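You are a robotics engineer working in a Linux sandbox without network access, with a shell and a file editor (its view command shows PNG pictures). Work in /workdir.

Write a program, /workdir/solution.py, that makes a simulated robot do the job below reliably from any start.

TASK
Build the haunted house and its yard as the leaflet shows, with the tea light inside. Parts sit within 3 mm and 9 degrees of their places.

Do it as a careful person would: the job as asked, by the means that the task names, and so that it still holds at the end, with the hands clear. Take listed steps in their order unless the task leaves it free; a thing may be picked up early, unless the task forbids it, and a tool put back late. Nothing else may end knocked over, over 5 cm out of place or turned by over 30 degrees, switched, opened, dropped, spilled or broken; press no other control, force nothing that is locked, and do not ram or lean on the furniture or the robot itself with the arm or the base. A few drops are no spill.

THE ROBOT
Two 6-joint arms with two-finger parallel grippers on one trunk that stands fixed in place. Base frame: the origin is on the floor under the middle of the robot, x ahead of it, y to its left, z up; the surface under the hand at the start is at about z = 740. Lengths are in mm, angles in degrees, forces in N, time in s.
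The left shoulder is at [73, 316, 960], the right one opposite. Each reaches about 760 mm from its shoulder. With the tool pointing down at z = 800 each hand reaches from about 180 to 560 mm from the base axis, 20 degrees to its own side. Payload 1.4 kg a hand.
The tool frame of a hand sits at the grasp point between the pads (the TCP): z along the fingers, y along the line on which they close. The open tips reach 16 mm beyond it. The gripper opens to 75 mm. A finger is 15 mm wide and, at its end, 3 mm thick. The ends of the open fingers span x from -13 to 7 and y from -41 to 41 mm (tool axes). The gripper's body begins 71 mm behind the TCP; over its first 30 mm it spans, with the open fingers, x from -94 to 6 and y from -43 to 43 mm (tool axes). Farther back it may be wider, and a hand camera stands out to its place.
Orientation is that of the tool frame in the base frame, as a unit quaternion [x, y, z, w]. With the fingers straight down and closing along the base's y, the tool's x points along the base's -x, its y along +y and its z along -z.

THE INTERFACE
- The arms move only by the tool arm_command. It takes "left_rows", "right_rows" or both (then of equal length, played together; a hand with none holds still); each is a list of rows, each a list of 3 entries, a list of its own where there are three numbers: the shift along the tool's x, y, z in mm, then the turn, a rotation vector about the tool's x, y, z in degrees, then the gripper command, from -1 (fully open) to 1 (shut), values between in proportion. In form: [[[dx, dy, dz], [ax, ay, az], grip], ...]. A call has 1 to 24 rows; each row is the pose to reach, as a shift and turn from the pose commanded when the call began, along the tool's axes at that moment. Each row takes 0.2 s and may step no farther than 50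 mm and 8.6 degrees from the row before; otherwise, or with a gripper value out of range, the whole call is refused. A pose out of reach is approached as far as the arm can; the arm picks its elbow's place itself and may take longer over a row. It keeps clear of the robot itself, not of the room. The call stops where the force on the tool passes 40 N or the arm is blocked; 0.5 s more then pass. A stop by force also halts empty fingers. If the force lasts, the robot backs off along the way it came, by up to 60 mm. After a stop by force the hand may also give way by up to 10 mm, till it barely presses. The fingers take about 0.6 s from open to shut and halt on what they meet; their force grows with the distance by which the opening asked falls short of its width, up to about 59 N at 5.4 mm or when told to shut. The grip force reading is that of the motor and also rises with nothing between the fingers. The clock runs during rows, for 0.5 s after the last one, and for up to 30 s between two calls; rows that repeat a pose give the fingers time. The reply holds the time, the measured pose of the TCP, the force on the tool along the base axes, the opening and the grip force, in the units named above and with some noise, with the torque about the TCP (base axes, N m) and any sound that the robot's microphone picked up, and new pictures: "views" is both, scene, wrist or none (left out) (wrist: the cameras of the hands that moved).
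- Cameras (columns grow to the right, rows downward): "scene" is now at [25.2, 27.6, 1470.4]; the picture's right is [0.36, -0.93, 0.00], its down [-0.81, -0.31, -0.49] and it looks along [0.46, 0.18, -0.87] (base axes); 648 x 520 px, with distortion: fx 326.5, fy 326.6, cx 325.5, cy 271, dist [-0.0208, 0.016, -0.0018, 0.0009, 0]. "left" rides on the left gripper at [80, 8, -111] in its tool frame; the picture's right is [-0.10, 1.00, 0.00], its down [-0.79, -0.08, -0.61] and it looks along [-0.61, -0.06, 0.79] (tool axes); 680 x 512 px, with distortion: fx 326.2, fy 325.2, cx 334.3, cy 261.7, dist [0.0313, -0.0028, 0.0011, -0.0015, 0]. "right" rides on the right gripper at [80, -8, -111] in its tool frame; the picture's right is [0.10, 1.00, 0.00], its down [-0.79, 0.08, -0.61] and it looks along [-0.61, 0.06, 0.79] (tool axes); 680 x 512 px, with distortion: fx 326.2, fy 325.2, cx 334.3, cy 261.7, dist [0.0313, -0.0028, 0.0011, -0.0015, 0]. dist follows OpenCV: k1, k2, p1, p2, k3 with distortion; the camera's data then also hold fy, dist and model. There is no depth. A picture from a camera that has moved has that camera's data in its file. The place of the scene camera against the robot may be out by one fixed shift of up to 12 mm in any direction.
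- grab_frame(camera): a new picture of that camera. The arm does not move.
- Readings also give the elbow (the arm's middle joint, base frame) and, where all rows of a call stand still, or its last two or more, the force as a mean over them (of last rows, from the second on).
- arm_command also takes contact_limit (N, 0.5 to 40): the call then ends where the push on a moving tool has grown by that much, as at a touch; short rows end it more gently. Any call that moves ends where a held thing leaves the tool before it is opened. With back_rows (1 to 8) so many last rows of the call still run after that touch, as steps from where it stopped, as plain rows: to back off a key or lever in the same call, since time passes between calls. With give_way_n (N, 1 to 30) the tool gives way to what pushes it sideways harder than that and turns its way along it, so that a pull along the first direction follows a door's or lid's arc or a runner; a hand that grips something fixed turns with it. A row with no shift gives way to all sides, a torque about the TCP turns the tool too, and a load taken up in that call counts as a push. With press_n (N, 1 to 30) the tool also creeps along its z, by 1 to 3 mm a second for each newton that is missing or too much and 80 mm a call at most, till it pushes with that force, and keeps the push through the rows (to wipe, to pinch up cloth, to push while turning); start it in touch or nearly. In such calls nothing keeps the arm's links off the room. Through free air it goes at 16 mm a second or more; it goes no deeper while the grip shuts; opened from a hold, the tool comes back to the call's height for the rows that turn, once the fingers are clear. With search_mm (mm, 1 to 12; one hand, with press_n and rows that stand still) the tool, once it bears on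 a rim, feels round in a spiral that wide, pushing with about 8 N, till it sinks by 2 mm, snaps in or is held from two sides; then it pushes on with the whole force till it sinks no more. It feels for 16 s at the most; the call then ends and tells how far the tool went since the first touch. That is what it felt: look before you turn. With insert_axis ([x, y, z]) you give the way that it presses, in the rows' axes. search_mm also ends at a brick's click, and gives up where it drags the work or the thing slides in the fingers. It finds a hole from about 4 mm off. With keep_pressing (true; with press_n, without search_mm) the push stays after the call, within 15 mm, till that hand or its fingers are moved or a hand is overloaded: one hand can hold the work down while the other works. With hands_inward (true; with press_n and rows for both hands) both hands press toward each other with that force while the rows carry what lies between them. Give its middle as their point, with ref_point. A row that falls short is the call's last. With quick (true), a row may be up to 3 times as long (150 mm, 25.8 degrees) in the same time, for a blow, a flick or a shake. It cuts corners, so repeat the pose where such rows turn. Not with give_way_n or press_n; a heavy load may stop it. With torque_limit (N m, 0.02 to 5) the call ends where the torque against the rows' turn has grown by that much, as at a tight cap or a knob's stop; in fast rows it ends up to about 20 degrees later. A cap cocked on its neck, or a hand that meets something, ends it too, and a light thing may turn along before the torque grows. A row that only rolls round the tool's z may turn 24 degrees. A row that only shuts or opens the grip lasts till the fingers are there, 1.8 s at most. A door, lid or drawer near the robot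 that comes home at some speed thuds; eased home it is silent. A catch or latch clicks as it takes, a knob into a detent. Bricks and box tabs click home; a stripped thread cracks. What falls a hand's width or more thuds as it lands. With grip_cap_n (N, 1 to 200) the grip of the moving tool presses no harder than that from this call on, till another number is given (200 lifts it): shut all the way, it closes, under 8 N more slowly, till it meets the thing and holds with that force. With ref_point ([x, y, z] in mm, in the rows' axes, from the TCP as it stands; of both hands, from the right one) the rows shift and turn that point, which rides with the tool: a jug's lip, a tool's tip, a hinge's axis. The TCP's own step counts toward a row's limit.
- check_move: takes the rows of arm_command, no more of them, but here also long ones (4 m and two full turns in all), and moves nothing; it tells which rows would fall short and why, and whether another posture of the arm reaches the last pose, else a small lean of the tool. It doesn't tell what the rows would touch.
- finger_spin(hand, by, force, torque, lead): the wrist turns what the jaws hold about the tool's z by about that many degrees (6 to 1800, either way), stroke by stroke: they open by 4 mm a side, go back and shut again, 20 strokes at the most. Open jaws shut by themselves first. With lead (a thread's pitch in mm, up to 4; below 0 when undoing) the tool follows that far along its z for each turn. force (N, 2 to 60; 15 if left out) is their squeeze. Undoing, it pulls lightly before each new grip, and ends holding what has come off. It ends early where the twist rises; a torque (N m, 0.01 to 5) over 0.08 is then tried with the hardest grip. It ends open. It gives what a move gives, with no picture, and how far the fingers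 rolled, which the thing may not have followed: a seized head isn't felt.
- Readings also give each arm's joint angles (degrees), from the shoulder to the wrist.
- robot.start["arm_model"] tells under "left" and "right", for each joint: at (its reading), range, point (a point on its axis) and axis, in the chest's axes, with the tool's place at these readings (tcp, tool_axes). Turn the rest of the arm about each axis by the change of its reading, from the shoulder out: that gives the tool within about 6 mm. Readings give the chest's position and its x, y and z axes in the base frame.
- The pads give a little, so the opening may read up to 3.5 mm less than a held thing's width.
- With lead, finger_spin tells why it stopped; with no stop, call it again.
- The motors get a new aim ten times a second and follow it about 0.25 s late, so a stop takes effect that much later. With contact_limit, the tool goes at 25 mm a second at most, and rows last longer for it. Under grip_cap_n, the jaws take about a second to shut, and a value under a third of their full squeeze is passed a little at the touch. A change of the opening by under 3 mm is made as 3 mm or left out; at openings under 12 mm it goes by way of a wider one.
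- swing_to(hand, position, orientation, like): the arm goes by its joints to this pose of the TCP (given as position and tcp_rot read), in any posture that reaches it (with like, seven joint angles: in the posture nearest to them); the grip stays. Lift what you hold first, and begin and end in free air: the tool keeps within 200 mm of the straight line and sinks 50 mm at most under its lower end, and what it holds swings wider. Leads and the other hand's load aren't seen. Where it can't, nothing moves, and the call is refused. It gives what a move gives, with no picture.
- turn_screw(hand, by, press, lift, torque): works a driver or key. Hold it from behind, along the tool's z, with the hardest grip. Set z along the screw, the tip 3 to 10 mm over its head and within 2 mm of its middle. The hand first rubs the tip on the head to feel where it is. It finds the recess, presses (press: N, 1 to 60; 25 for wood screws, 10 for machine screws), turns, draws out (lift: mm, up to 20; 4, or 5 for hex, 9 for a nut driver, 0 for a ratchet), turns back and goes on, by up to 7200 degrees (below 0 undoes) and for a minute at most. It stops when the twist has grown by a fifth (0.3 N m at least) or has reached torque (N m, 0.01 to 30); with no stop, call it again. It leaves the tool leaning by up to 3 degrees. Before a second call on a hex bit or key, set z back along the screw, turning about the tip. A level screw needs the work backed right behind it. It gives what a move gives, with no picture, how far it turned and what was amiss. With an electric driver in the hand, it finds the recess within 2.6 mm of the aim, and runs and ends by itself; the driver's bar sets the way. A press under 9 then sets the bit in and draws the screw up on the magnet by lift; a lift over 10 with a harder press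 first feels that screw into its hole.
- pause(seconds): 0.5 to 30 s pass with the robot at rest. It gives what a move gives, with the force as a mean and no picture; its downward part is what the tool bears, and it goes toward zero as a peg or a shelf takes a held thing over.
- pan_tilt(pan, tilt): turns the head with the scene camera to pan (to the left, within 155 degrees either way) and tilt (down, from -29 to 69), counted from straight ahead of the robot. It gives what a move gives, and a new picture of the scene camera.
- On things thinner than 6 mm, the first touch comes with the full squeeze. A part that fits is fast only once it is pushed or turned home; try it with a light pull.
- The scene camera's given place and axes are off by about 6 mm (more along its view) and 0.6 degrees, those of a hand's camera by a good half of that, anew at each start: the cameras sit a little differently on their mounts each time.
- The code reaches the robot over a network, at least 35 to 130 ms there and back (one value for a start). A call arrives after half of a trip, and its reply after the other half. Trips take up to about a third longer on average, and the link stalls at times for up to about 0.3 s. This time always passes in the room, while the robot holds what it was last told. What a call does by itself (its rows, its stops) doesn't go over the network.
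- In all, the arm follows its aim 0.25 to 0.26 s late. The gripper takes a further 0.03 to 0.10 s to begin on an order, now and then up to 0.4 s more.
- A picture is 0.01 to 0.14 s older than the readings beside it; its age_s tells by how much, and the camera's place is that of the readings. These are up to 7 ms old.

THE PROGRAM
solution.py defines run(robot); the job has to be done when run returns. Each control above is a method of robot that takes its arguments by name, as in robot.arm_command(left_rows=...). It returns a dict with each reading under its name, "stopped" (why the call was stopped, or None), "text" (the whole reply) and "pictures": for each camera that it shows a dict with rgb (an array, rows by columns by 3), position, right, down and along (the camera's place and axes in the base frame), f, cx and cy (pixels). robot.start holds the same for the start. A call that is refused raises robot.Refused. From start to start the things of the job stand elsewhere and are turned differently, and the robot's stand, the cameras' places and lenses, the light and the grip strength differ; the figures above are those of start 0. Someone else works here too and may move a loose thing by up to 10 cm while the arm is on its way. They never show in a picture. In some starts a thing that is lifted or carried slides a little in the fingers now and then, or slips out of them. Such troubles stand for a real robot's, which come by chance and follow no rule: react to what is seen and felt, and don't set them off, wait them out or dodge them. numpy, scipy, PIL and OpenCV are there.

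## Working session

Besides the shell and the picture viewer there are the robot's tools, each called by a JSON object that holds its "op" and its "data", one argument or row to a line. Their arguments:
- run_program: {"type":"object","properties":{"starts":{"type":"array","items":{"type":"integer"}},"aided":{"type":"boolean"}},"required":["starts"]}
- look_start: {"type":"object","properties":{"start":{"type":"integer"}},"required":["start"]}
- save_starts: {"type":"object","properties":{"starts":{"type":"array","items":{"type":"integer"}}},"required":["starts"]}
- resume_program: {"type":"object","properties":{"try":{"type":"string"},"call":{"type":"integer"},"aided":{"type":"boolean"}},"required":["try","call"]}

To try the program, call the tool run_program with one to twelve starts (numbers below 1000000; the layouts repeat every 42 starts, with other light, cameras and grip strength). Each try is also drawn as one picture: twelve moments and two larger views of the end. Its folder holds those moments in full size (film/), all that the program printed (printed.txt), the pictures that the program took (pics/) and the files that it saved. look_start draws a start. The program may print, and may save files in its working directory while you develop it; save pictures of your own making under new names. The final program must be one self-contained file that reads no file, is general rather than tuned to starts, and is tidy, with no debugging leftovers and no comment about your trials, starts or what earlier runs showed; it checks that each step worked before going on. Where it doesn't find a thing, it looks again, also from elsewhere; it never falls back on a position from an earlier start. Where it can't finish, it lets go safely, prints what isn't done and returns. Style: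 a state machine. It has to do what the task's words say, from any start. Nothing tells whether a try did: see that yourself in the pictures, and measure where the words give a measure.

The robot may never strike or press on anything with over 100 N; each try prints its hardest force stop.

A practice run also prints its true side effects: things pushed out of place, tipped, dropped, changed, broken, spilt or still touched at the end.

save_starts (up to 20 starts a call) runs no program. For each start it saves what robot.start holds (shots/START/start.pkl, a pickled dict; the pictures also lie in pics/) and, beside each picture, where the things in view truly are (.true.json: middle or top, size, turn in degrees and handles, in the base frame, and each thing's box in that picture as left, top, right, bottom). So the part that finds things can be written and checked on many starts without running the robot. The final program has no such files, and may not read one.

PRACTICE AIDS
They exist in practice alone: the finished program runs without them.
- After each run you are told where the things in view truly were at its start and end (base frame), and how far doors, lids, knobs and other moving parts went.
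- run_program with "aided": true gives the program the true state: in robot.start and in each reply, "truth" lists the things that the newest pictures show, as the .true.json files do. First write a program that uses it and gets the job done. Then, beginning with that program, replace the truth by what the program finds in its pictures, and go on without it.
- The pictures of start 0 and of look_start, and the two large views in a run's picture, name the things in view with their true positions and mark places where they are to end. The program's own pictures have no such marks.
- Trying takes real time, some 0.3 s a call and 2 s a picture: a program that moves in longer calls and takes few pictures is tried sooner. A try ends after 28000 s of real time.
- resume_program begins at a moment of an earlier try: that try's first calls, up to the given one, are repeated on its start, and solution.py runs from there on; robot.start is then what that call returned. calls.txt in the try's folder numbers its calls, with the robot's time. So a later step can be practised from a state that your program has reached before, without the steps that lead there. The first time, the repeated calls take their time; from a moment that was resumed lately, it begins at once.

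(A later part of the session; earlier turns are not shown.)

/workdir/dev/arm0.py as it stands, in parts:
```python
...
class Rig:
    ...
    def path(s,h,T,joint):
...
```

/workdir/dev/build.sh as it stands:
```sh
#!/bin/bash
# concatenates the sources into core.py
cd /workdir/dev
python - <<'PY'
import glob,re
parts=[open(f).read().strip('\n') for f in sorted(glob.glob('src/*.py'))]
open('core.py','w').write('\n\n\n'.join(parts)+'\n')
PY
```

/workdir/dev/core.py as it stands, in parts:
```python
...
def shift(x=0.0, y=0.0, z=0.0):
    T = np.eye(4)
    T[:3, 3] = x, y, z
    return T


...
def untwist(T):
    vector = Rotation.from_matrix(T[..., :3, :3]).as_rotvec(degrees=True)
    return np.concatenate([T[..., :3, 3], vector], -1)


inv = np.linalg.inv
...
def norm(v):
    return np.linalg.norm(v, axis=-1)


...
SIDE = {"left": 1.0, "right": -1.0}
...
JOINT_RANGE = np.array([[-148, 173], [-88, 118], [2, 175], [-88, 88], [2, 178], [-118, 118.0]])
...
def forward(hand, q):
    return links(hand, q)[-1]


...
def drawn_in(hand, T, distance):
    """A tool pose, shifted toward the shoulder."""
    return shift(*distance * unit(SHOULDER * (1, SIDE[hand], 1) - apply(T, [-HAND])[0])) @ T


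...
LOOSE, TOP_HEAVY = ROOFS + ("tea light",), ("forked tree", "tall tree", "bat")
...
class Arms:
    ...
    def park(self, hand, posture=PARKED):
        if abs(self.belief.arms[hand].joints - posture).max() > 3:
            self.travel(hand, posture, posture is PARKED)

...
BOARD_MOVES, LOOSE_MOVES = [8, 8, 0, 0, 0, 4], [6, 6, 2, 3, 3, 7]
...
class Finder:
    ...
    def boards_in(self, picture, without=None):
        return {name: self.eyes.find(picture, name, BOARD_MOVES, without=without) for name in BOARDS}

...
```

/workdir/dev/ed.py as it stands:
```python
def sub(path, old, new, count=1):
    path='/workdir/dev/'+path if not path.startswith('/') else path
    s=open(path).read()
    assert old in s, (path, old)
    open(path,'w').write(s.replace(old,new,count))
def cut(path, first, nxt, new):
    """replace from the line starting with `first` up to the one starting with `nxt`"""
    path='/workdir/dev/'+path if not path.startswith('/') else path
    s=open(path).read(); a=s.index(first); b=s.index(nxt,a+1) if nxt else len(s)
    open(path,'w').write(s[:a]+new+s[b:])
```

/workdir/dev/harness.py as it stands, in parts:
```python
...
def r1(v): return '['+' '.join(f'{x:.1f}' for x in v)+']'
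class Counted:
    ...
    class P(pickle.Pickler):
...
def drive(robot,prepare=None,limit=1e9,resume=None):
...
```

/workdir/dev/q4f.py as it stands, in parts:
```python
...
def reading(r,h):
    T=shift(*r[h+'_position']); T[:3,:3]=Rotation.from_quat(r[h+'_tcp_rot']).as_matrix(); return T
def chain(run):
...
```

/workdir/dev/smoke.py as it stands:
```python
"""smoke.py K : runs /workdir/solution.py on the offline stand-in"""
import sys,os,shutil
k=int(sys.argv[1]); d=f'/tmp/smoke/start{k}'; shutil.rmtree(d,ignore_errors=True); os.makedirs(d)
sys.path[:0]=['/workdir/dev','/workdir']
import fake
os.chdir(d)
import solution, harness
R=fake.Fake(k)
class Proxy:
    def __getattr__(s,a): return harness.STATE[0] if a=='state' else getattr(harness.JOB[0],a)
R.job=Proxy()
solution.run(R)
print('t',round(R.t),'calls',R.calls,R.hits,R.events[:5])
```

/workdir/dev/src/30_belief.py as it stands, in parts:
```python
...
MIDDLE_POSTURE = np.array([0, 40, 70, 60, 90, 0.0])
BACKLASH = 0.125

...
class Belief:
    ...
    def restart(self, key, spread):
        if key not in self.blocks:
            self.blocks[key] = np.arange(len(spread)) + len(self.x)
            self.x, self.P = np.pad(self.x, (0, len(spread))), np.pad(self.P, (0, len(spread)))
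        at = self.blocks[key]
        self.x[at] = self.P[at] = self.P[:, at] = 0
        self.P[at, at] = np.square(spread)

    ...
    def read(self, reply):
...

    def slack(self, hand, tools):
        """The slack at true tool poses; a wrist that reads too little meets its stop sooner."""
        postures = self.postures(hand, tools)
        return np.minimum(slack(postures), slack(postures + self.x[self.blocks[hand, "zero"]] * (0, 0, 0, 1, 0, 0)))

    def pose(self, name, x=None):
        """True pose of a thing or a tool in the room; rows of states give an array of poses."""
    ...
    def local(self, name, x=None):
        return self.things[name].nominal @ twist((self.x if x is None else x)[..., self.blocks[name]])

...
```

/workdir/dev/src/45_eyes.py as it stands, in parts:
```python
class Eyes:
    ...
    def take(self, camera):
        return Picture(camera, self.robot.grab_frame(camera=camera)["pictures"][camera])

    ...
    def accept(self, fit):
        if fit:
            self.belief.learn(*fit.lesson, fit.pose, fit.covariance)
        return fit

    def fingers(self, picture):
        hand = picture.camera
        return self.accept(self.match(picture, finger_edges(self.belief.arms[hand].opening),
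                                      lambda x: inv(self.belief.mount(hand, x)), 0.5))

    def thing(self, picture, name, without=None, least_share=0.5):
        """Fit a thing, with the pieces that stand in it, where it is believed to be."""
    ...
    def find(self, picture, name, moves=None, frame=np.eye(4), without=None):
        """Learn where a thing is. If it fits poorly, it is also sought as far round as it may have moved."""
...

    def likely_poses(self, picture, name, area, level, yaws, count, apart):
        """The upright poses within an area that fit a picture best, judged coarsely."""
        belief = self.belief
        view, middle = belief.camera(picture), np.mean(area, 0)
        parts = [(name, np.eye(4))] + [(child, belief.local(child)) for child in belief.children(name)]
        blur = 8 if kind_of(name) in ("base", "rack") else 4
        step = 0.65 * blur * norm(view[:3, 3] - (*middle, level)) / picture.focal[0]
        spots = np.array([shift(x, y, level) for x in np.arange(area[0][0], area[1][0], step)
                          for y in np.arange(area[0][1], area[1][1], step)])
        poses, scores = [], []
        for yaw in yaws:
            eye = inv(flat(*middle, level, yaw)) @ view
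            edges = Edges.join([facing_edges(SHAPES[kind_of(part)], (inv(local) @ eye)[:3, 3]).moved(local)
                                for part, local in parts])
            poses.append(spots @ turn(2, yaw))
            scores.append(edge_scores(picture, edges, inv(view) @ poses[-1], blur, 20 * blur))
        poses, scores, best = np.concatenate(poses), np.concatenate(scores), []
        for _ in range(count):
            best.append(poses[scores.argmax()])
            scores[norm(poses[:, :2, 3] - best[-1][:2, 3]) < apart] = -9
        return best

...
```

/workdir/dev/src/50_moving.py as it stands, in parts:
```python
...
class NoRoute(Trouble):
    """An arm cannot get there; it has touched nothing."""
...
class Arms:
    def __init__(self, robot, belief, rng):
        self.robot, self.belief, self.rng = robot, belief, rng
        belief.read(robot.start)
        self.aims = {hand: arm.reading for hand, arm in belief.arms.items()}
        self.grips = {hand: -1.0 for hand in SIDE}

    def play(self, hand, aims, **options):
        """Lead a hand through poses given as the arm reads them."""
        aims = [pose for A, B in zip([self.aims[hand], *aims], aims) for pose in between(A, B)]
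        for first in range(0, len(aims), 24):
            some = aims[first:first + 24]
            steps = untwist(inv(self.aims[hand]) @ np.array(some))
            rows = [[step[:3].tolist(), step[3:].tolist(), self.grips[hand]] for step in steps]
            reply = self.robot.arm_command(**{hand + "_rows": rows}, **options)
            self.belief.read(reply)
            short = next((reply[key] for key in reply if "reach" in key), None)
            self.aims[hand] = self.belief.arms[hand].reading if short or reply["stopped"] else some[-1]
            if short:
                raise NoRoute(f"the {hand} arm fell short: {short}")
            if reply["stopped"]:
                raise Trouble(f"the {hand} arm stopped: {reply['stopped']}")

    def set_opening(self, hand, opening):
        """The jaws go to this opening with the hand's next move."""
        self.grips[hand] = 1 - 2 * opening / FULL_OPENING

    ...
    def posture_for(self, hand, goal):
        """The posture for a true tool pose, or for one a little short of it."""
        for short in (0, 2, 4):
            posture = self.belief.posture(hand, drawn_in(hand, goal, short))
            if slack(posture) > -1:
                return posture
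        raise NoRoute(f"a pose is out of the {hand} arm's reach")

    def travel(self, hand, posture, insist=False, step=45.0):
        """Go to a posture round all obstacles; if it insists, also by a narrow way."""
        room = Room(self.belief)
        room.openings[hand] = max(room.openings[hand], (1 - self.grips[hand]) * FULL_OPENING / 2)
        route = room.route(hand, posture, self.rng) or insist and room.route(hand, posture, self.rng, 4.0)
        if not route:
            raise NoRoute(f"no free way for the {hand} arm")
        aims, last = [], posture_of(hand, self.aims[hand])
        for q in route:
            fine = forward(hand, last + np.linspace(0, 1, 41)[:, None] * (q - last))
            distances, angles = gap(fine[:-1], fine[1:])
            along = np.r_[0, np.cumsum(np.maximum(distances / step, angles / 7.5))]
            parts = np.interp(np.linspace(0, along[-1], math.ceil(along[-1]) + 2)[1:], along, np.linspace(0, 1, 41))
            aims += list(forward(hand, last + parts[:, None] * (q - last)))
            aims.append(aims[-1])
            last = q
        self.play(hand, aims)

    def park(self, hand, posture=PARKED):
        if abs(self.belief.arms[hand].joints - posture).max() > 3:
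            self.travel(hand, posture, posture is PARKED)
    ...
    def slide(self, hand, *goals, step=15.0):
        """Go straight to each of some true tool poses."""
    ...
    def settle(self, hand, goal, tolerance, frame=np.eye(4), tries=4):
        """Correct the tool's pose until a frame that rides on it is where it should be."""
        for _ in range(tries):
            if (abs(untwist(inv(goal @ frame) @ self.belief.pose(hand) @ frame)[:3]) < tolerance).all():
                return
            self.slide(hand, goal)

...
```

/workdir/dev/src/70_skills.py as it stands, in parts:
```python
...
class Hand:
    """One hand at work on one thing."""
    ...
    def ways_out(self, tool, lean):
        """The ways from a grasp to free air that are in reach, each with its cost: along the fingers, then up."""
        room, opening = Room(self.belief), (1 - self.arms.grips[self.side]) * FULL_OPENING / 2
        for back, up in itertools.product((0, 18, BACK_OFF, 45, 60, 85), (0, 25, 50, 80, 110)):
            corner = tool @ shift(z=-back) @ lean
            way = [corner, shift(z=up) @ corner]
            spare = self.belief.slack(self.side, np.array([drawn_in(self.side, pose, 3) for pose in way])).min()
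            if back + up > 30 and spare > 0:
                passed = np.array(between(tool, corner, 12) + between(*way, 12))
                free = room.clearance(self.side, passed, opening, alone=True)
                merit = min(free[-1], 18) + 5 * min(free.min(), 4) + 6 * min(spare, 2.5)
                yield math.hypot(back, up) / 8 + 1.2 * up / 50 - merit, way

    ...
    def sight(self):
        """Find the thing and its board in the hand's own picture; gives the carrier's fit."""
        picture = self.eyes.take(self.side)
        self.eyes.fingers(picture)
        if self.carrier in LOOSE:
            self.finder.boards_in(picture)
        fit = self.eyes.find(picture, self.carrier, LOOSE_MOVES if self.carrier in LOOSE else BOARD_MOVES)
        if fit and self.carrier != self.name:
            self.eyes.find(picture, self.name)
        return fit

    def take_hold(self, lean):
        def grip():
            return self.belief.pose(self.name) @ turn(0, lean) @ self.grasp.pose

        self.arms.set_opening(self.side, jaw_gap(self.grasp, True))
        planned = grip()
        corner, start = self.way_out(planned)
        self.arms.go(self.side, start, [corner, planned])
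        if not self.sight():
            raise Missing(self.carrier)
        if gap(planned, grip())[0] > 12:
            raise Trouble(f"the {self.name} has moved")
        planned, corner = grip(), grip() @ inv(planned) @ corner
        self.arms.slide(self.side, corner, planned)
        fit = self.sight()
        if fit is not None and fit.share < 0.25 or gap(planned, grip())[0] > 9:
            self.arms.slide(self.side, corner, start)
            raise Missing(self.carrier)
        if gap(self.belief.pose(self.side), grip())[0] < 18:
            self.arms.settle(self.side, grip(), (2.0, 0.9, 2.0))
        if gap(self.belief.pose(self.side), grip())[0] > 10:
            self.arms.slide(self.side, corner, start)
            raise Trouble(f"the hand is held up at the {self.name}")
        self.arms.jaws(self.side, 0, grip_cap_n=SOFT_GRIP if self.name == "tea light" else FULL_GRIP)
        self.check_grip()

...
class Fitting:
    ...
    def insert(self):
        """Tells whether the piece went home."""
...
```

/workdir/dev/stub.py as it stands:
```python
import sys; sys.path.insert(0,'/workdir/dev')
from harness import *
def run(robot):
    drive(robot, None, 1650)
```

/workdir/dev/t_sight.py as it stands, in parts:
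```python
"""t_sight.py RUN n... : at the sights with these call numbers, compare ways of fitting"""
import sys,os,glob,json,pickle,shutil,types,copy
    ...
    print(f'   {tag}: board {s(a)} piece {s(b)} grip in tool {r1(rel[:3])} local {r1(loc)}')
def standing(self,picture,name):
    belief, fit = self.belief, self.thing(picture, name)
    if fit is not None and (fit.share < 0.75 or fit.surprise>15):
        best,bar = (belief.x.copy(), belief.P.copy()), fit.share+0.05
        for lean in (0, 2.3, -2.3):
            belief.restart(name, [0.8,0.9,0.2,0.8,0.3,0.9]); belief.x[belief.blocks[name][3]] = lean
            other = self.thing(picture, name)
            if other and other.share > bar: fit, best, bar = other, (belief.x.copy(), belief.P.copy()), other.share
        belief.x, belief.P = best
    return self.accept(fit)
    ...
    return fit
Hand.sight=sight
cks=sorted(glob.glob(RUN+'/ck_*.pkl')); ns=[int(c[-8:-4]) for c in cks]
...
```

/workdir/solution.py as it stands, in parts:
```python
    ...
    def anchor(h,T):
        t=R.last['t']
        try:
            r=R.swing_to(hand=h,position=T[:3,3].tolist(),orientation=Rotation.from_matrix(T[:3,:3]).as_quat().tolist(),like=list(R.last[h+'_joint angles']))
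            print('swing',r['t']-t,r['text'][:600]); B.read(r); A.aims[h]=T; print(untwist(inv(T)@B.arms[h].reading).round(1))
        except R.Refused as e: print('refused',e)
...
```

```bash
cd /workdir/dev; cat > e1.py <<'E'
from ed import *
sub('src/45_eyes.py','''    def likely_poses(self''','''    def find_standing(self, picture, name):
        """Learn where a plate is in its slot, in which it may have tipped to either side."""
        belief, fit = self.belief, self.thing(picture, name)
        if fit is not None and fit.share < 0.75:
            best, bar = (belief.x.copy(), belief.P.copy()), fit.share + 0.1
            for lean, doubt in ((0, 2.5), (2.3, 0.8), (-2.3, 0.8)):
                belief.restart(name, [0.8, 0.9, 0.2, doubt, 0.3, 0.9])
                belief.x[belief.blocks[name][3]] = lean
                other = self.thing(picture, name)
                if other and other.share > bar and other.surprise < 30:
                    fit, best, bar = other, (belief.x.copy(), belief.P.copy()), other.share
            belief.x, belief.P = best
        return self.accept(fit)

    def likely_poses(self''')
sub('src/70_skills.py','''        fit = self.eyes.find(picture, self.carrier, LOOSE_MOVES if self.carrier in LOOSE else BOARD_MOVES)
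        if fit and self.carrier != self.name:
            self.eyes.find(picture, self.name)
        return fit
''','''        fit = self.eyes.find(picture, self.carrier, LOOSE_MOVES if self.carrier in LOOSE else BOARD_MOVES, without=self.name)
        if fit and self.carrier != self.name:
            (self.eyes.find if self.name in LOOSE else self.eyes.find_standing)(picture, self.name)
        return fit
''')
sub('src/70_skills.py','''        planned, corner = grip(), grip() @ inv(planned) @ corner
        self.arms.slide(self.side, corner, planned)
''','''        start, corner, planned = grip() @ inv(planned) @ np.array([start, corner, planned])
        self.arms.settle(self.side, start, (9.0, 2.0, 9.0), tries=2)
        self.arms.slide(self.side, corner, planned)
''')
sub('src/30_belief.py','''    def slack(self, hand, tools):
        """The slack at true tool poses; a wrist that reads too little meets its stop sooner."""
        postures = self.postures(hand, tools)
        return np.minimum(slack(postures), slack(postures + self.x[self.blocks[hand, "zero"]] * (0, 0, 0, 1, 0, 0)))
''','''    def slack(self, hand, postures):
        """The slack of postures as they are read; a wrist that reads too little meets its stop sooner."""
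        return np.fmin(slack(postures), WRIST_STOP - postures[..., 3] - self.x[self.blocks[hand, "zero"][3]])
''')
sub('src/30_belief.py','BACKLASH = 0.125','BACKLASH, WRIST_STOP = 0.125, 87.0')
sub('src/70_skills.py','''            spare = self.belief.slack(self.side, np.array([drawn_in(self.side, pose, 3) for pose in way])).min()
''','''            postures = self.belief.postures(self.side, np.array([drawn_in(self.side, pose, 3) for pose in way]))
            spare = self.belief.slack(self.side, postures).min()
''')
sub('src/50_moving.py','''            if slack(posture) > -1:
                return posture
        raise NoRoute(f"a pose is out of the {hand} arm's reach")
''','''            if self.belief.slack(hand, posture) > -1:
                break
        if slack(posture) <= -1:
            raise NoRoute(f"a pose is out of the {hand} arm's reach")
        return posture
''')
sub('src/50_moving.py','''            self.aims[hand] = self.belief.arms[hand].reading if short or reply["stopped"] else some[-1]
''','''            self.aims[hand] = some[-1]
            if short or reply["stopped"]:
                self.anchor(hand)
''')
sub('src/50_moving.py','''    def set_opening(self''','''    def anchor(self, hand):
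        """A call that ends early leaves the commanded pose unknown: command the pose at which the arm stands."""
        joints = np.clip(self.belief.arms[hand].joints, JOINT_RANGE[:, 0] + 1, JOINT_RANGE[:, 1] - 1)
        aim = self.aims[hand] = forward(hand, joints)
        self.adrift[hand] = True
        with suppress(self.robot.Refused):
            reply = self.robot.swing_to(hand=hand, position=aim[:3, 3].tolist(), like=np.insert(joints, 2, 0).tolist(),
                                        orientation=Rotation.from_matrix(aim[:3, :3]).as_quat().tolist())
            self.belief.read(reply)
            self.adrift[hand] = bool(reply["stopped"])

    def set_opening(self''')
sub('src/50_moving.py','''        self.grips = {hand: -1.0 for hand in SIDE}
''','''        self.grips, self.adrift = dict.fromkeys(SIDE, -1.0), dict.fromkeys(SIDE, False)
''')
sub('src/50_moving.py','''            last = q
        self.play(hand, aims)
''','''            last = q
        self.play(hand, aims)
        if self.adrift[hand]:
            self.anchor(hand)
''')
E
PYTHONPATH=. python3 e1.py; ./build.sh; python3 - <<'E'
import sys; sys.path.insert(0,'/workdir/dev')
from q4f import *
out=[]
for run in glob.glob('/workdir/runs/037_*')[:6]:
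    for n,h,Q,q,r,bad in chain(run): out.append(untwist(inv(reading(r,h))@forward(h,q)))
out=np.array(out); print(out.mean(0).round(2),out.std(0).round(2),abs(out).max(0).round(2))
E
grep -n "class Fake" -A60 fake.py | grep -n "def " 
```

```text
[ 0.08 -0.   -0.08 -0.    0.   -0.  ] [0.28 0.26 0.24 0.06 0.06 0.06] [1.   0.87 0.92 0.22 0.23 0.2 ]
3:8-    def __init__(s,k,seed=0):
14:19-    def reply(s):
19:24-    def place(s,h,T):
23:28-    def arm_command(s,left_rows=None,right_rows=None,**o):
```

```bash
cd /workdir/dev; cat > e2.py <<'E'
from ed import *
sub('src/70_skills.py','''        start, corner, planned = grip() @ inv(planned) @ np.array([start, corner, planned])
        self.arms.settle(self.side, start, (9.0, 2.0, 9.0), tries=2)
''','''        in_line, corner, planned = grip() @ inv(planned) @ np.array([start, corner, planned])
        with suppress(NoRoute):
            self.arms.settle(self.side, in_line, (9.0, 2.0, 9.0), tries=2)
''')
E
PYTHONPATH=. python3 e2.py; ./build.sh
python3 - <<'E'
s=open('t_sight.py').read()
a=s.index("def standing"); b=s.index("Hand.sight=sight")
s=s[:a]+'''NEW=Hand.sight; SETTLE=Arms.settle; Arms.adrift={'left':False,'right':False}
Arms.settle=lambda self,*a,**k: None if k.get('tries')==2 else SETTLE(self,*a,**k)
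def sight(self):
    picture=self.eyes.take(self.side); B=self.belief; before=B.x.copy(),B.P.copy()
    def rel(): return untwist(inv(B.pose(self.side))@B.pose(self.name)@self.grasp.pose)
    self.eyes.take=lambda c:picture; got=[]; fs=self.eyes.find_standing
    self.eyes.find_standing=lambda *a: got.append(fs(*a)); t=time.process_time()
    a=NEW(self); new=rel(); t=time.process_time()-t; loc=untwist(inv(B.things[self.name].nominal)@B.local(self.name)); del self.eyes.take, self.eyes.find_standing; B.x,B.P=before
    self.eyes.fingers(picture)
    if self.carrier in LOOSE: self.finder.boards_in(picture)
    fit=self.eyes.find(picture,self.carrier,LOOSE_MOVES if self.carrier in LOOSE else BOARD_MOVES); b=None
    if fit and self.carrier!=self.name: b=self.eyes.find(picture,self.name)
    if self.carrier!=self.name: print(sys.argv[1][-8:],picture.n,self.name.replace(' ','_'),'| new',s(a),s(got[0] if got else None),'| old',s(fit),s(b),'| d',r1((new-rel())[:3]),'loc',r1(loc),f't {t:.1f}','BIG' if norm((new-rel())[:3])>1.3 or bool(a)!=bool(fit) else '')
    return fit
'''+s[b:]
open('t_sight2.py','w').write(s)
E
(for r in 037_start527 037_start512 037_start535 ; do python3 t_sight2.py $r; done) > /tmp/a.txt 2>&1 &
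(for r in 037_start504 037_start529 037_start544; do python3 t_sight2.py $r; done) > /tmp/b.txt 2>&1; wait; cat /tmp/a.txt /tmp/b.txt | grep -c "| new"; cat /tmp/a.txt /tmp/b.txt | grep "BIG\|Error\|NO\|None" | cut -c1-200;  cat /tmp/a.txt /tmp/b.txt | grep -c diverged
```

```text
192
start527 437 right_gravestone | new ok 0.82/422/su3 ok 1.00/17/su0 | old ok 0.79/442/su3 ok 0.59/30/su10 | d [0.1 -2.6 0.1] loc [-0.0 0.1 -0.0 2.5 -0.0 -0.3] t 0.2 BIG
start535 189 door_gable | new ok 0.74/391/su5 NO 0.15/33/su22 | old ok 0.57/505/su4 NO 0.14/30/su16 | d [0.0 -0.0 -0.1] loc [0.1 0.2 0.0 0.2 0.0 -0.1] t 0.6 
1
```

```bash
cd /workdir/dev; cat > e3.py <<'E'
from ed import *
sub('src/45_eyes.py','''            for lean, doubt in ((0, 2.5), (2.3, 0.8), (-2.3, 0.8)):
                belief.restart(name, [0.8, 0.9, 0.2, doubt, 0.3, 0.9])
''','''            for lean, doubt, play in ((0, 2.5, 0.4), (0, 0.8, 0.9), (2.3, 0.8, 0.9), (-2.3, 0.8, 0.9)):
                belief.restart(name, [0.7, play, 0.2, doubt, 0.3, play])
''')
E
PYTHONPATH=. python3 e3.py; ./build.sh
sed -i 's/if self.carrier!=self.name: print(sys.argv/if self.carrier!=self.name and (not WANT or picture.n in WANT): print(sys.argv/' t_sight2.py
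(python3 t_sight2.py 037_start522 174 181 186 191 201 203 207 209 215; python3 t_sight2.py 036_start480 185 187 236 238 248) 2>&1 | cut -c1-190 > /tmp/a.txt &
(python3 t_sight2.py 037_start535 189;  python3 t_sight2.py 036_start460 217 219; python3 t_sight2.py 036_start469 398 400; python3 t_sight2.py 037_start527 143 176 377; python3 t_sight2.py 035_start443 137 171; python3 t_sight2.py 031_start429 135 137;python3 t_sight2.py 031_start435 354 464; python3 t_sight2.py 031_start423 233 238 405 407 ) 2>&1 | cut -c1-190 > /tmp/b.txt; wait; cat /tmp/a.txt /tmp/b.txt | grep "| new\|Error"
```

```text
start522 174 window_gable | new ok 0.71/241/su5 ok 0.87/270/su0 | old NO 0.48/256/su27 None | d [-2.6 2.7 -0.9] loc [0.1 -0.1 0.0 2.2 0.0 0.2] t 0.6 BIG
start522 181 window_gable | new ok 0.82/285/su7 ok 0.98/285/su9 | old NO 0.50/318/su11 None | d [-1.2 -3.4 0.3] loc [-0.1 -1.1 -0.0 2.0 -0.0 -0.7] t 0.4 BIG
start522 191 window_gable | new ok 0.76/301/su4 ok 0.96/267/su11 | old NO 0.47/302/su3 None | d [-0.3 -3.6 -0.6] loc [-0.1 -1.7 -0.0 1.6 -0.0 -1.3] t 0.3 BIG
start522 201 window_gable | new ok 0.81/273/su6 ok 0.96/188/su1 | old ok 0.55/341/su9 ok 0.98/285/su21 | d [1.0 0.0 -1.6] loc [0.0 -0.6 0.0 2.3 -0.0 -0.2] t 0.3 BIG
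start522 203 window_gable | new ok 0.74/240/su8 ok 0.76/240/su2 | old ok 0.58/312/su7 NO 0.29/63/su0 | d [-0.2 7.8 1.1] loc [0.3 -1.0 0.0 -2.7 0.1 0.1] t 0.6 BIG
start522 207 window_gable | new ok 0.83/276/su6 ok 0.89/234/su8 | old ok 0.63/376/su4 NO 0.34/88/su4 | d [0.4 4.0 -0.0] loc [-0.2 -0.3 -0.0 -0.1 -0.0 0.0] t 0.3 BIG
start522 209 window_gable | new ok 0.71/219/su6 ok 0.86/276/su8 | old ok 0.54/271/su4 NO 0.29/56/su1 | d [0.4 15.1 2.9] loc [0.1 -0.3 0.0 -6.4 0.1 0.1] t 0.6 BIG
start522 215 door_gable | new ok 0.69/387/su7 ok 0.96/281/su3 | old ok 0.64/515/su10 ok 0.57/158/su3 | d [-0.1 -0.2 -0.2] loc [-0.4 0.6 0.0 1.2 0.0 -0.1] t 0.7 
start480 185 window_gable | new ok 0.70/243/su17 ok 0.87/158/su16 | old ok 0.51/329/su14 ok 0.90/156/su15 | d [1.1 0.3 -1.3] loc [0.1 -0.1 0.0 1.8 0.0 -0.2] t 0.5 BIG
start480 187 window_gable | new ok 0.63/228/su2 ok 0.93/194/su2 | old ok 0.65/461/su58 ok 0.59/203/su5 | d [-1.8 0.0 -0.5] loc [-0.7 0.1 0.0 0.0 0.1 0.0] t 0.7 BIG
start480 236 door_gable | new ok 0.80/465/su4 ok 0.86/210/su6 | old ok 0.67/545/su4 NO 0.36/85/su1 | d [0.6 3.3 0.3] loc [0.1 -1.7 0.0 -3.2 0.0 -0.5] t 0.3 BIG
start480 238 door_gable | new ok 0.71/378/su12 ok 0.87/211/su1 | old ok 0.57/447/su7 ok 0.57/147/su31 | d [1.2 5.0 0.6] loc [-0.3 -0.5 -0.0 -2.5 -0.1 0.0] t 0.6 BIG
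start480 248 door_gable | new ok 0.72/369/su5 ok 0.80/292/su4 | old ok 0.59/427/su4 NO 0.44/91/su13 | d [0.5 -1.5 -0.4] loc [-0.2 -0.2 0.1 0.9 0.1 0.0] t 0.7 BIG
start535 189 door_gable | new ok 0.74/392/su5 NO 0.16/33/su24 | old ok 0.56/502/su4 NO 0.16/34/su24 | d [0.0 -0.0 -0.1] loc [0.1 0.1 0.0 0.2 0.0 -0.1] t 0.6 
start460 217 door_gable | new ok 0.74/447/su3 ok 0.55/155/su7 | old ok 0.74/654/su5 ok 0.57/159/su8 | d [0.1 -0.0 0.0] loc [0.1 -0.1 0.0 -0.7 0.0 -0.3] t 0.6 
start460 219 door_gable | new ok 0.74/416/su2 ok 0.75/149/su12 | old ok 0.68/516/su4 NO 0.48/161/su3 | d [0.4 -0.3 -0.5] loc [-0.2 -0.4 -0.0 -0.5 0.1 -0.3] t 0.6 
start469 398 tall_tree | new ok 0.99/99/su3 ok 0.60/113/su17 | old ok 0.51/147/su4 ok 0.58/109/su16 | d [0.2 -0.0 -0.9] loc [-0.2 -0.0 -0.1 2.0 -0.1 -0.1] t 0.3 
start469 400 tall_tree | new ok 0.98/103/su2 ok 0.57/126/su6 | old ok 0.62/203/su1 ok 0.66/147/su9 | d [0.2 0.0 -0.2] loc [0.1 0.4 -0.1 2.1 -0.0 -0.1] t 0.3 
start527 143 window_gable | new ok 0.61/408/su4 ok 0.63/177/su3 | old ok 0.58/547/su1 ok 0.64/179/su1 | d [-0.0 -0.0 -0.2] loc [0.4 -0.2 -0.0 -0.2 -0.0 0.0] t 0.6 
start527 176 door_gable | new ok 0.59/192/su4 ok 0.64/187/su2 | old ok 0.59/361/su2 ok 0.64/188/su1 | d [0.2 0.0 -0.3] loc [0.1 -0.1 -0.1 -0.0 -0.0 0.0] t 0.6 
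start527 377 tall_tree | new ok 0.70/171/su7 ok 0.67/77/su31 | old ok 0.52/186/su5 ok 0.67/77/su28 | d [-0.0 -0.0 0.1] loc [0.5 0.4 -0.0 -2.5 0.1 -0.1] t 0.5 
start443 137 window_gable | new ok 0.84/706/su2 ok 0.82/199/su17 | old ok 0.70/756/su2 NO 0.36/86/su10 | d [0.3 -4.5 0.3] loc [0.3 -1.1 0.0 -3.1 -0.0 0.2] t 0.3 BIG
start443 171 door_gable | new ok 0.82/270/su2 NO 0.46/115/su1 | old ok 0.77/451/su3 NO 0.46/116/su1 | d [-0.1 -0.2 -0.1] loc [-0.0 -0.0 -0.0 -0.0 -0.0 -0.0] t 0.3 
start429 135 window_gable | new ok 0.82/293/su2 ok 0.87/225/su9 | old ok 0.64/392/su2 NO 0.46/118/su1 | d [0.6 -5.0 0.5] loc [-0.3 -0.2 -0.0 2.4 -0.0 0.0] t 0.3 BIG
start429 137 window_gable | new ok 0.72/257/su4 ok 0.82/251/su1 | old ok 0.50/329/su1 NO 0.33/100/su0 | d [0.2 -5.3 0.6] loc [-0.1 -0.1 0.0 2.5 0.1 0.0] t 0.6 BIG
start435 354 tall_tree | new ok 0.97/109/su8 NO 0.39/68/su1 | old ok 0.91/269/su7 NO 0.39/67/su0 | d [0.0 0.2 -0.3] loc [0.0 0.0 0.0 0.0 0.0 0.0] t 0.3 
start435 464 pumpkin | new ok 0.74/306/su3 ok 0.73/71/su5 | old ok 0.68/345/su2 ok 0.80/77/su6 | d [-0.1 -0.0 -0.5] loc [-0.6 -0.2 -0.1 0.3 -0.1 0.1] t 0.6 
start423 233 door_gable | new ok 0.60/347/su3 ok 0.82/267/su25 | old NO 0.48/433/su3 None | d [-0.4 -3.8 -0.7] loc [0.5 -0.1 0.1 2.3 0.1 0.0] t 0.4 BIG
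start423 238 door_gable | new ok 0.63/362/su2 ok 0.59/187/su2 | old ok 0.62/551/su2 ok 0.61/196/su1 | d [-0.1 0.0 0.0] loc [0.2 0.1 0.0 0.1 0.1 0.0] t 0.6 
start423 405 forked_tree | new ok 0.68/269/su6 ok 0.62/74/su17 | old ok 0.53/273/su4 ok 0.61/73/su18 | d [0.1 -0.1 -0.2] loc [0.4 -0.2 0.1 1.7 0.1 0.1] t 0.5 
start423 407 forked_tree | new ok 0.89/224/su8 ok 0.88/147/su10 | old ok 0.68/282/su6 ok 0.51/83/su2 | d [1.0 0.5 -0.1] loc [-0.3 0.1 -0.1 2.4 -0.1 0.4] t 0.4 
```

```bash
cd /workdir/dev; cp stub.py ../solution.py; (timeout 500 python3 smoke.py 18 2>&1 | tail -4) & (timeout 500 python3 smoke.py 5 2>&1 | tail -4); wait; cat > ../solution.py <<'E'
import sys; sys.path.insert(0,'/workdir/dev')
from harness import *
def prep(J):
    A=J.arms; A.adrift={'left':False,'right':False}
    A.park('left')
    try: A.play('left',[shift(480,0,30)@A.aims['left']])
    except Trouble as e: print(e, A.adrift)
    A.park('left')
def run(robot):
    drive(robot, prep, 560, '/workdir/runs/037_start522/ck_0166.pkl')
E
```

```text
790 The haunted house and its yard are built.
t 790 calls 513 {'ARRANGE tea light l fine left wall': -2.0, 'ARRANGE tea light l fine base': -5.5, 'FIT tea light r fine base': -0.9, 'RELEASE tea light r fine base': -5.7, 'RELEASE left gravestone r fine base': -0.6, 'RELEASE right gravestone r fine base': -2.5} []
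793 pick: no free way for the right arm
1000 The haunted house and its yard are built.
t 1000 calls 619 {'ARRANGE tea light l fine left wall': -2.0, 'ARRANGE tea light l fine base': -5.8, 'FIT tea light r fine base': -1.4, 'RELEASE tea light r fine base': -5.3, 'RELEASE left roof board r fine base': -3.4} ['clamp', 'clamp', 'clamp', 'clamp']
```

{"op": "resume_program", "data": {
  "try": "037_start522",
  "call": 166
}}

```text
start 522: the program ran to its end; ended at 582 s after 161 calls; force stops 0; side effects: none; picture: runs/039_start522/film.png
truly, at the start (base frame, mm): yard base middle [465.0, 15.0, 746.0], turned 10.0 degrees; side wall middle [430.0, 353.0, 783.0], turned -90.0 degrees; side wall middle [430.0, 217.0, 783.0], turned -90.0 degrees; window gable middle [590.0, 217.0, 805.0], turned -90.0 degrees; door gable middle [590.0, 353.0, 805.0], turned -90.0 degrees; chimney ridge middle [365.0, 340.0, 775.0], turned -90.0 degrees; bat cutout middle [365.0, 205.0, 765.0], turned -90.0 degrees; forked tree middle [505.0, 345.0, 800.0], turned -90.0 degrees; tall tree middle [505.0, 225.0, 805.0], turned -90.0 degrees; gravestone cutout middle [521.0, -161.0, 768.0], turned -89.0 degrees; gravestone cutout middle [523.0, -296.0, 768.0], turned -89.0 degrees; ghost cutout middle [522.0, -231.0, 777.0], turned -89.0 degrees; yard pumpkin middle [524.0, -364.0, 770.0], turned -89.0 degrees; picket fence middle [592.0, -205.0, 767.0], turned -89.0 degrees; picket fence middle [594.0, -325.0, 767.0], turned -89.0 degrees; roof board middle [422.0, -192.0, 763.0], turned -89.0 degrees
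truly, at the end (base frame, mm): yard base middle [410.0, 14.0, 746.0], turned 11.0 degrees; side wall middle [327.0, 41.0, 783.0], turned 101.0 degrees; window gable middle [360.0, 91.0, 806.0], turned 11.0 degrees; door gable middle [376.0, 8.0, 806.0], turned 11.0 degrees; chimney ridge middle [370.0, 40.0, 875.0], turned 101.0 degrees; bat cutout middle [365.0, 205.0, 765.0], turned -90.0 degrees; forked tree middle [505.0, 345.0, 800.0], turned -90.0 degrees; tall tree middle [505.0, 225.0, 805.0], turned -90.0 degrees; gravestone cutout middle [487.0, -175.0, 768.0], turned -84.0 degrees; gravestone cutout middle [501.0, -311.0, 768.0], turned -84.0 degrees; ghost cutout middle [494.0, -245.0, 777.0], turned -84.0 degrees; yard pumpkin middle [508.0, -377.0, 770.0], turned -84.0 degrees; picket fence middle [562.0, -213.0, 767.0], turned -84.0 degrees; picket fence middle [574.0, -332.0, 767.0], turned -84.0 degrees; roof board middle [408.0, 57.0, 848.0], turned 11.0 degrees; roof board middle [328.0, 42.0, 848.0], turned -169.0 degrees
the left arm fell short: row 5 (row 5: joint 4 at its end (1 is at the shoulder); short by 23.0 mm and 0.0 degrees) {'left': False, 'right': False}
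582 Not done: bat, forked tree, tall tree, left gravestone, right gravestone, pumpkin, ghost, left fence, right fence
```

```bash
cd /workdir/dev; ./lg 039_start522 166 260 -mlf | cut -c1-150 | head -90; ./lg 037_start510 -g "PRINT|INSERT|hop" | cut -c1-120 | head -40
```

```text
325#167 l travel<parkx19 lag [-2.1 -0.3 -1.4] w 13.1
327#169 l prep<drivex1 lag [-4.4 -3.3 -2.9] w 13.1
330#170 l travel<parkx8 lag [-1.4 0.5 -1.2] w 13.1
330#170 PLAN window gable cpu 1
330#170 hop window gable left grasp 40 cost 2.3 to place
330#170 PICK window gable cpu 1
338#172 l travel<gox30 lag [-2.9 -4.0 -3.9] w 21.1
338#173 l left rack: ok sh 0.71 am 281 su 9 d [0.0 2.8 -0.5 0.4 -0.1 -0.4]
338#173 l window gable: ok sh 0.92 am 179 su 1 d [-0.1 -0.3 -0.1 -0.3 -0.0 0.0]
341#174 l slide<take_holdx6 lag [-1.2 -1.7 -2.0] w 21.1
341#175 l left rack: ok sh 0.65 am 256 su 5 d [1.1 0.4 -0.5 0.1 -0.1 0.0]
341#175 l window gable: ok sh 0.96 am 206 su 6 d [0.0 -0.1 0.1 0.1 0.0 -0.0]
342#176 l slide<settlex2 lag [1.3 -0.8 2.8] w 21.1
343#177 l jaws<take_holdx2 lag [0.5 -0.9 3.2] w 3.1
345#178 l slide<risex5 lag [-1.7 0.3 -3.5] w 3.1
345#178 drawn window gable True
345#178 CARRY window gable cpu 3
350#179 l travel<gox22 lag [0.6 0.0 1.3] w 3.1
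350#179 FIT window gable cpu 3
353#180 r travel<post_watcherx8 lag [-2.8 0.8 -1.1] w 47.3
353#181 r base: ok sh 0.84 am 679 su 2 d [-1.6 -0.5 -0.6 0.0 0.3 0.0]
353#181 r left wall: ok sh 0.85 am 221 su 0 d [0.1 -0.1 -0.2 0.1 0.0 -0.0]
353#181 r right wall: ok sh 0.82 am 152 su 1 d [0.2 -0.0 0.2 -0.1 -0.0 0.1]
353#181 r window gable: ok sh 0.90 am 281 su 1 d [-0.8 -0.1 0.6 -0.0 -0.3 -0.0]
353#182 l base: ok sh 0.82 am 666 su 3 d [-0.1 0.5 -0.7 0.2 0.0 0.0]
353#182 l left wall: ok sh 0.68 am 167 su 4 d [-0.3 -0.2 0.3 0.2 0.1 0.1]
353#182 l right wall: ok sh 0.79 am 153 su 2 d [0.0 0.3 -0.2 0.1 -0.0 0.0]
353#182 l window gable: ok sh 0.82 am 201 su 2 d [0.1 0.3 0.0 0.2 -0.0 -0.3]
354#183 l slide<hoverx2 lag [-0.3 1.2 -2.5] w 3.1 state [-0.8 -0.2 73.1 0.2 0.4 -0.0]
356#184 l slide<lowerx3 lag [-0.2 0.9 -1.4] w 3.1 state [-0.9 0.5 62.1 0.3 0.4 0.1]
357#185 l slide<lowerx3 lag [-0.9 -0.5 -2.3] w 3.1 state [-1.3 1.0 52.1 0.4 0.4 -0.1]
358#186 l slide<lowerx3 lag [-0.5 1.0 -1.8] w 3.1 state [-0.8 0.3 41.5 0.4 0.4 0.1]
359#187 l slide<lowerx3 lag [-0.3 1.2 -2.5] w 3.1 state [-0.6 1.1 31.6 0.4 0.4 -0.0]
360#188 l slide<lowerx3 lag [-1.1 0.1 -2.2] w 3.1 state [-0.6 1.0 21.5 0.4 0.4 0.1]
362#189 l slide<lowerx3 lag [-0.6 0.4 -1.6] w 3.1 state [-0.7 1.5 10.8 0.4 0.4 -0.0]
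363#190 l slide<lowerx3 lag [-1.3 -0.9 -8.9] w 3.1 state [-0.8 1.4 7.4 0.4 0.4 -0.1]
363#192 r base: ok sh 0.83 am 580 su 0 d [-0.1 0.0 -0.0 0.0 -0.0 0.0]
363#192 l base: ok sh 0.78 am 562 su 1 d [-0.3 1.1 -0.7 0.1 0.2 -0.2]
363#192 r window gable: ok sh 0.81 am 116 su 1 d [0.2 -0.2 0.2 -0.2 0.1 0.3]
363#192 l window gable: ok sh 0.86 am 146 su 1 d [-0.1 0.3 0.1 0.3 0.0 -0.3]
363#192 GLANCE lower window gable aim [0.0 -0.0] read [-0.7 1.4 -62.6] seen [-0.4 0.3 -62.1] state [-0.4 0.3 7.9 0.3 0.3 0.0]
368#193 l follow<sweepx20 lag [-6.6 4.2 -4.6] w 3.1 state [-0.9 2.1 1.7 0.2 0.3 -0.1]
369#194 l slide<lowerx2 lag [-0.7 0.3 -5.5] w 3.1 state [-0.4 0.8 0.2 0.2 -0.1 0.2]
369#196 r base: ok sh 0.79 am 535 su 0 d [0.3 -0.0 -0.0 0.0 0.0 0.1]
369#196 l base: ok sh 0.79 am 566 su 0 d [-0.4 0.8 -0.2 0.1 0.1 -0.0]
369#196 r window gable: ok sh 0.79 am 103 su 1 d [0.4 -0.0 0.2 -0.0 0.1 0.2]
369#196 l window gable: ok sh 0.86 am 139 su 1 d [-0.2 0.1 0.0 0.1 0.1 -0.2]
369#196 GLANCE press_home window gable aim [0.0 -0.0] read [-0.6 0.9 -69.8] seen [-0.0 0.1 -69.6] state [-0.0 0.1 0.4 0.1 -0.0 0.2]
369#196 INSERT window gable left lap manner 0 OK 16s
369#196 RELEASE window gable cpu 6
371#197 l relax<let_gox2 lag [-0.3 -0.6 -0.3] w 3.1
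372#198 l jaws<let_gox2 lag [-0.3 -0.6 -0.2] w 13.1
375#199 l slide<withdrawx11 lag [0.5 -1.3 3.5] w 13.1
375#199 CHECK window gable cpu 6
375#200 r base: ok sh 0.78 am 516 su 0 d [-0.2 0.1 -0.0 0.0 0.0 0.1]
375#200 r window gable: ok sh 0.83 am 183 su 0 d [0.4 0.2 0.2 -0.2 -0.3 0.3]
375#200 offset window gable [0.5 0.5]
375#200 r window gable: ok sh 0.82 am 179 su 2 d [0.3 0.1 0.1 -0.5 -0.1 0.1]
375#200 EXAMINE door gable cpu 6
375#201 strayed [] of ['left roof board', 'right roof board']
375#201 PLAN door gable cpu 6
375#201 hop door gable left grasp 44 cost 2.4 to place
375#201 PICK door gable cpu 7
381#202 l travel<gox20 lag [0.4 1.8 -4.0] w 21.1
381#203 l left rack: ok sh 0.85 am 450 su 11 d [1.2 1.0 0.7 0.1 -0.1 -0.3]
381#203 l door gable: ok sh 0.74 am 202 su 1 d [0.2 -0.2 0.0 -0.2 0.0 -0.1]
383#204 l slide<take_holdx6 lag [3.7 0.8 3.6] w 21.1
383#205 l fingers: NO sh 0.47 am 43 su 0 d [0.0 -0.0 0.0 -0.0 -0.0 0.0]
383#205 l left rack: ok sh 0.80 am 418 su 5 d [-1.0 -0.4 0.2 -0.0 0.2 -0.1]
383#205 l door gable: ok sh 0.85 am 257 su 6 d [-0.3 -0.4 0.1 0.1 0.0 0.1]
384#206 l slide<settlex2 lag [-0.4 0.9 -2.1] w 21.1
386#207 l jaws<take_holdx2 lag [-0.8 0.9 -1.7] w 3.1
387#208 l slide<risex5 lag [-1.7 0.7 -2.4] w 3.1
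387#208 drawn door gable True
387#208 CARRY door gable cpu 8
391#209 r travel<parkx16 lag [-1.3 -1.6 3.6] w 47.3
398#211 l travel<gox26 lag [0.9 -0.0 -2.8] w 3.1
398#211 FIT door gable cpu 8
403#212 r travel<post_watcherx20 lag [0.1 0.1 -3.4] w 47.3
403#213 r base: ok sh 0.83 am 554 su 6 d [-2.2 0.5 0.8 0.2 -0.1 -0.3]
403#213 r left wall: ok sh 0.88 am 63 su 0 d [0.0 -0.1 0.1 0.0 -0.0 0.1]
403#213 r right wall: ok sh 0.89 am 98 su 1 d [0.3 -0.0 -0.1 -0.1 0.0 0.0]
403#213 r door gable: ok sh 0.87 am 285 su 6 d [-2.4 -1.6 -0.2 -0.3 -0.1 -0.2]
403#214 l base: ok sh 0.75 am 656 su 6 d [0.8 -0.2 -0.6 0.1 -0.0 -0.1]
403#214 l left wall: ok sh 0.65 am 103 su 5 d [0.1 -0.4 0.3 0.2 -0.0 -0.0]
403#214 l right wall: ok sh 0.60 am 58 su 4 d [0.0 0.2 -0.4 0.0 0.0 0.1]
403#214 l door gable: ok sh 0.83 am 177 su 4 d [0.4 0.5 -0.2 0.3 -0.1 -0.1]
404#215 l slide<hoverx2 lag [0.2 0.4 -3.7] w 3.1 state [-0.9 0.7 73.6 0.2 0.1 -0.1]
406#216 l slide<lowerx3 lag [-1.3 -0.2 -0.8] w 3.1 state [-0.3 0.1 61.3 0.3 0.2 0.0]
407#217 l slide<lowerx3 lag [0.3 0.3 0.8] w 3.1 state [-0.0 -0.1 53.6 0.1 -0.0 0.2]
57#26 hop tea light right grasp 16 cost 3.9 to place
87#41 INSERT tea light right recess manner 1 OK 8s
92#46 hop left wall left grasp 12 cost 0.0 to place
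131#68 INSERT left wall left slot manner 1 OK 11s
137#73 hop right wall left grasp 12 cost 0.0 to place
176#96 INSERT right wall left slot manner 1 OK 12s
181#101 hop window gable left grasp 13 cost 0.0 to place
234#138 INSERT window gable left lap manner 0 OK 25s
240#143 hop door gable left grasp 14 cost 0.0 to place
332#205 INSERT door gable left lap manner 0 FAIL 65s
388#243 INSERT door gable left lap manner 0 FAIL 54s
446#282 INSERT door gable left lap manner 0 FAIL 52s
448#283 PRINT fit: the door gable does not go in
464#293 PRINT check: the door gable does not sit in its place
495#305 hop door gable left grasp 12 cost 0.0 to place
528#324 INSERT door gable left lap manner 0 OK 10s
533#329 hop ridge left grasp 45 cost 1.4 to place
571#353 INSERT ridge left lap manner 0 OK 10s
577#358 hop left roof board left grasp 3 cost 1.0 to place
617#379 INSERT left roof board left pegs manner -1 OK 12s
622#384 hop right roof board right grasp 10 cost 0.5 to place
660#407 INSERT right roof board right pegs manner -1 OK 11s
666#411 hop bat left grasp 44 cost 1.6 to place
697#430 INSERT bat left lap manner 0 OK 8s
702#434 hop forked tree left grasp 14 cost 5.2 to stop base [70.0 -96.0]
746#462 INSERT forked tree left slot manner -1 OK 16s
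763#470 hop forked tree right grasp 19 cost 0.2 to place
792#491 INSERT forked tree right slot manner -1 OK 12s
799#495 hop tall tree left grasp 38 cost 1.4 to place
844#522 INSERT tall tree left lap manner 0 OK 11s
850#526 hop left gravestone right grasp 53 cost 1.1 to place
886#550 INSERT left gravestone right slot manner -1 OK 14s
891#554 hop right gravestone right grasp 19 cost 0.2 to place
923#579 INSERT right gravestone right slot manner -1 OK 14s
929#583 hop pumpkin right grasp 15 cost 5.0 to stop base [70.0 -96.0]
965#605 INSERT pumpkin right slot manner -1 OK 12s
971#609 hop pumpkin left grasp 14 cost 0.0 to place
1010#629 INSERT pumpkin left slot manner -1 OK 8s
1016#633 hop ghost left grasp 34 cost 2.1 to place
1056#658 INSERT ghost left slot manner -1 OK 13s
```

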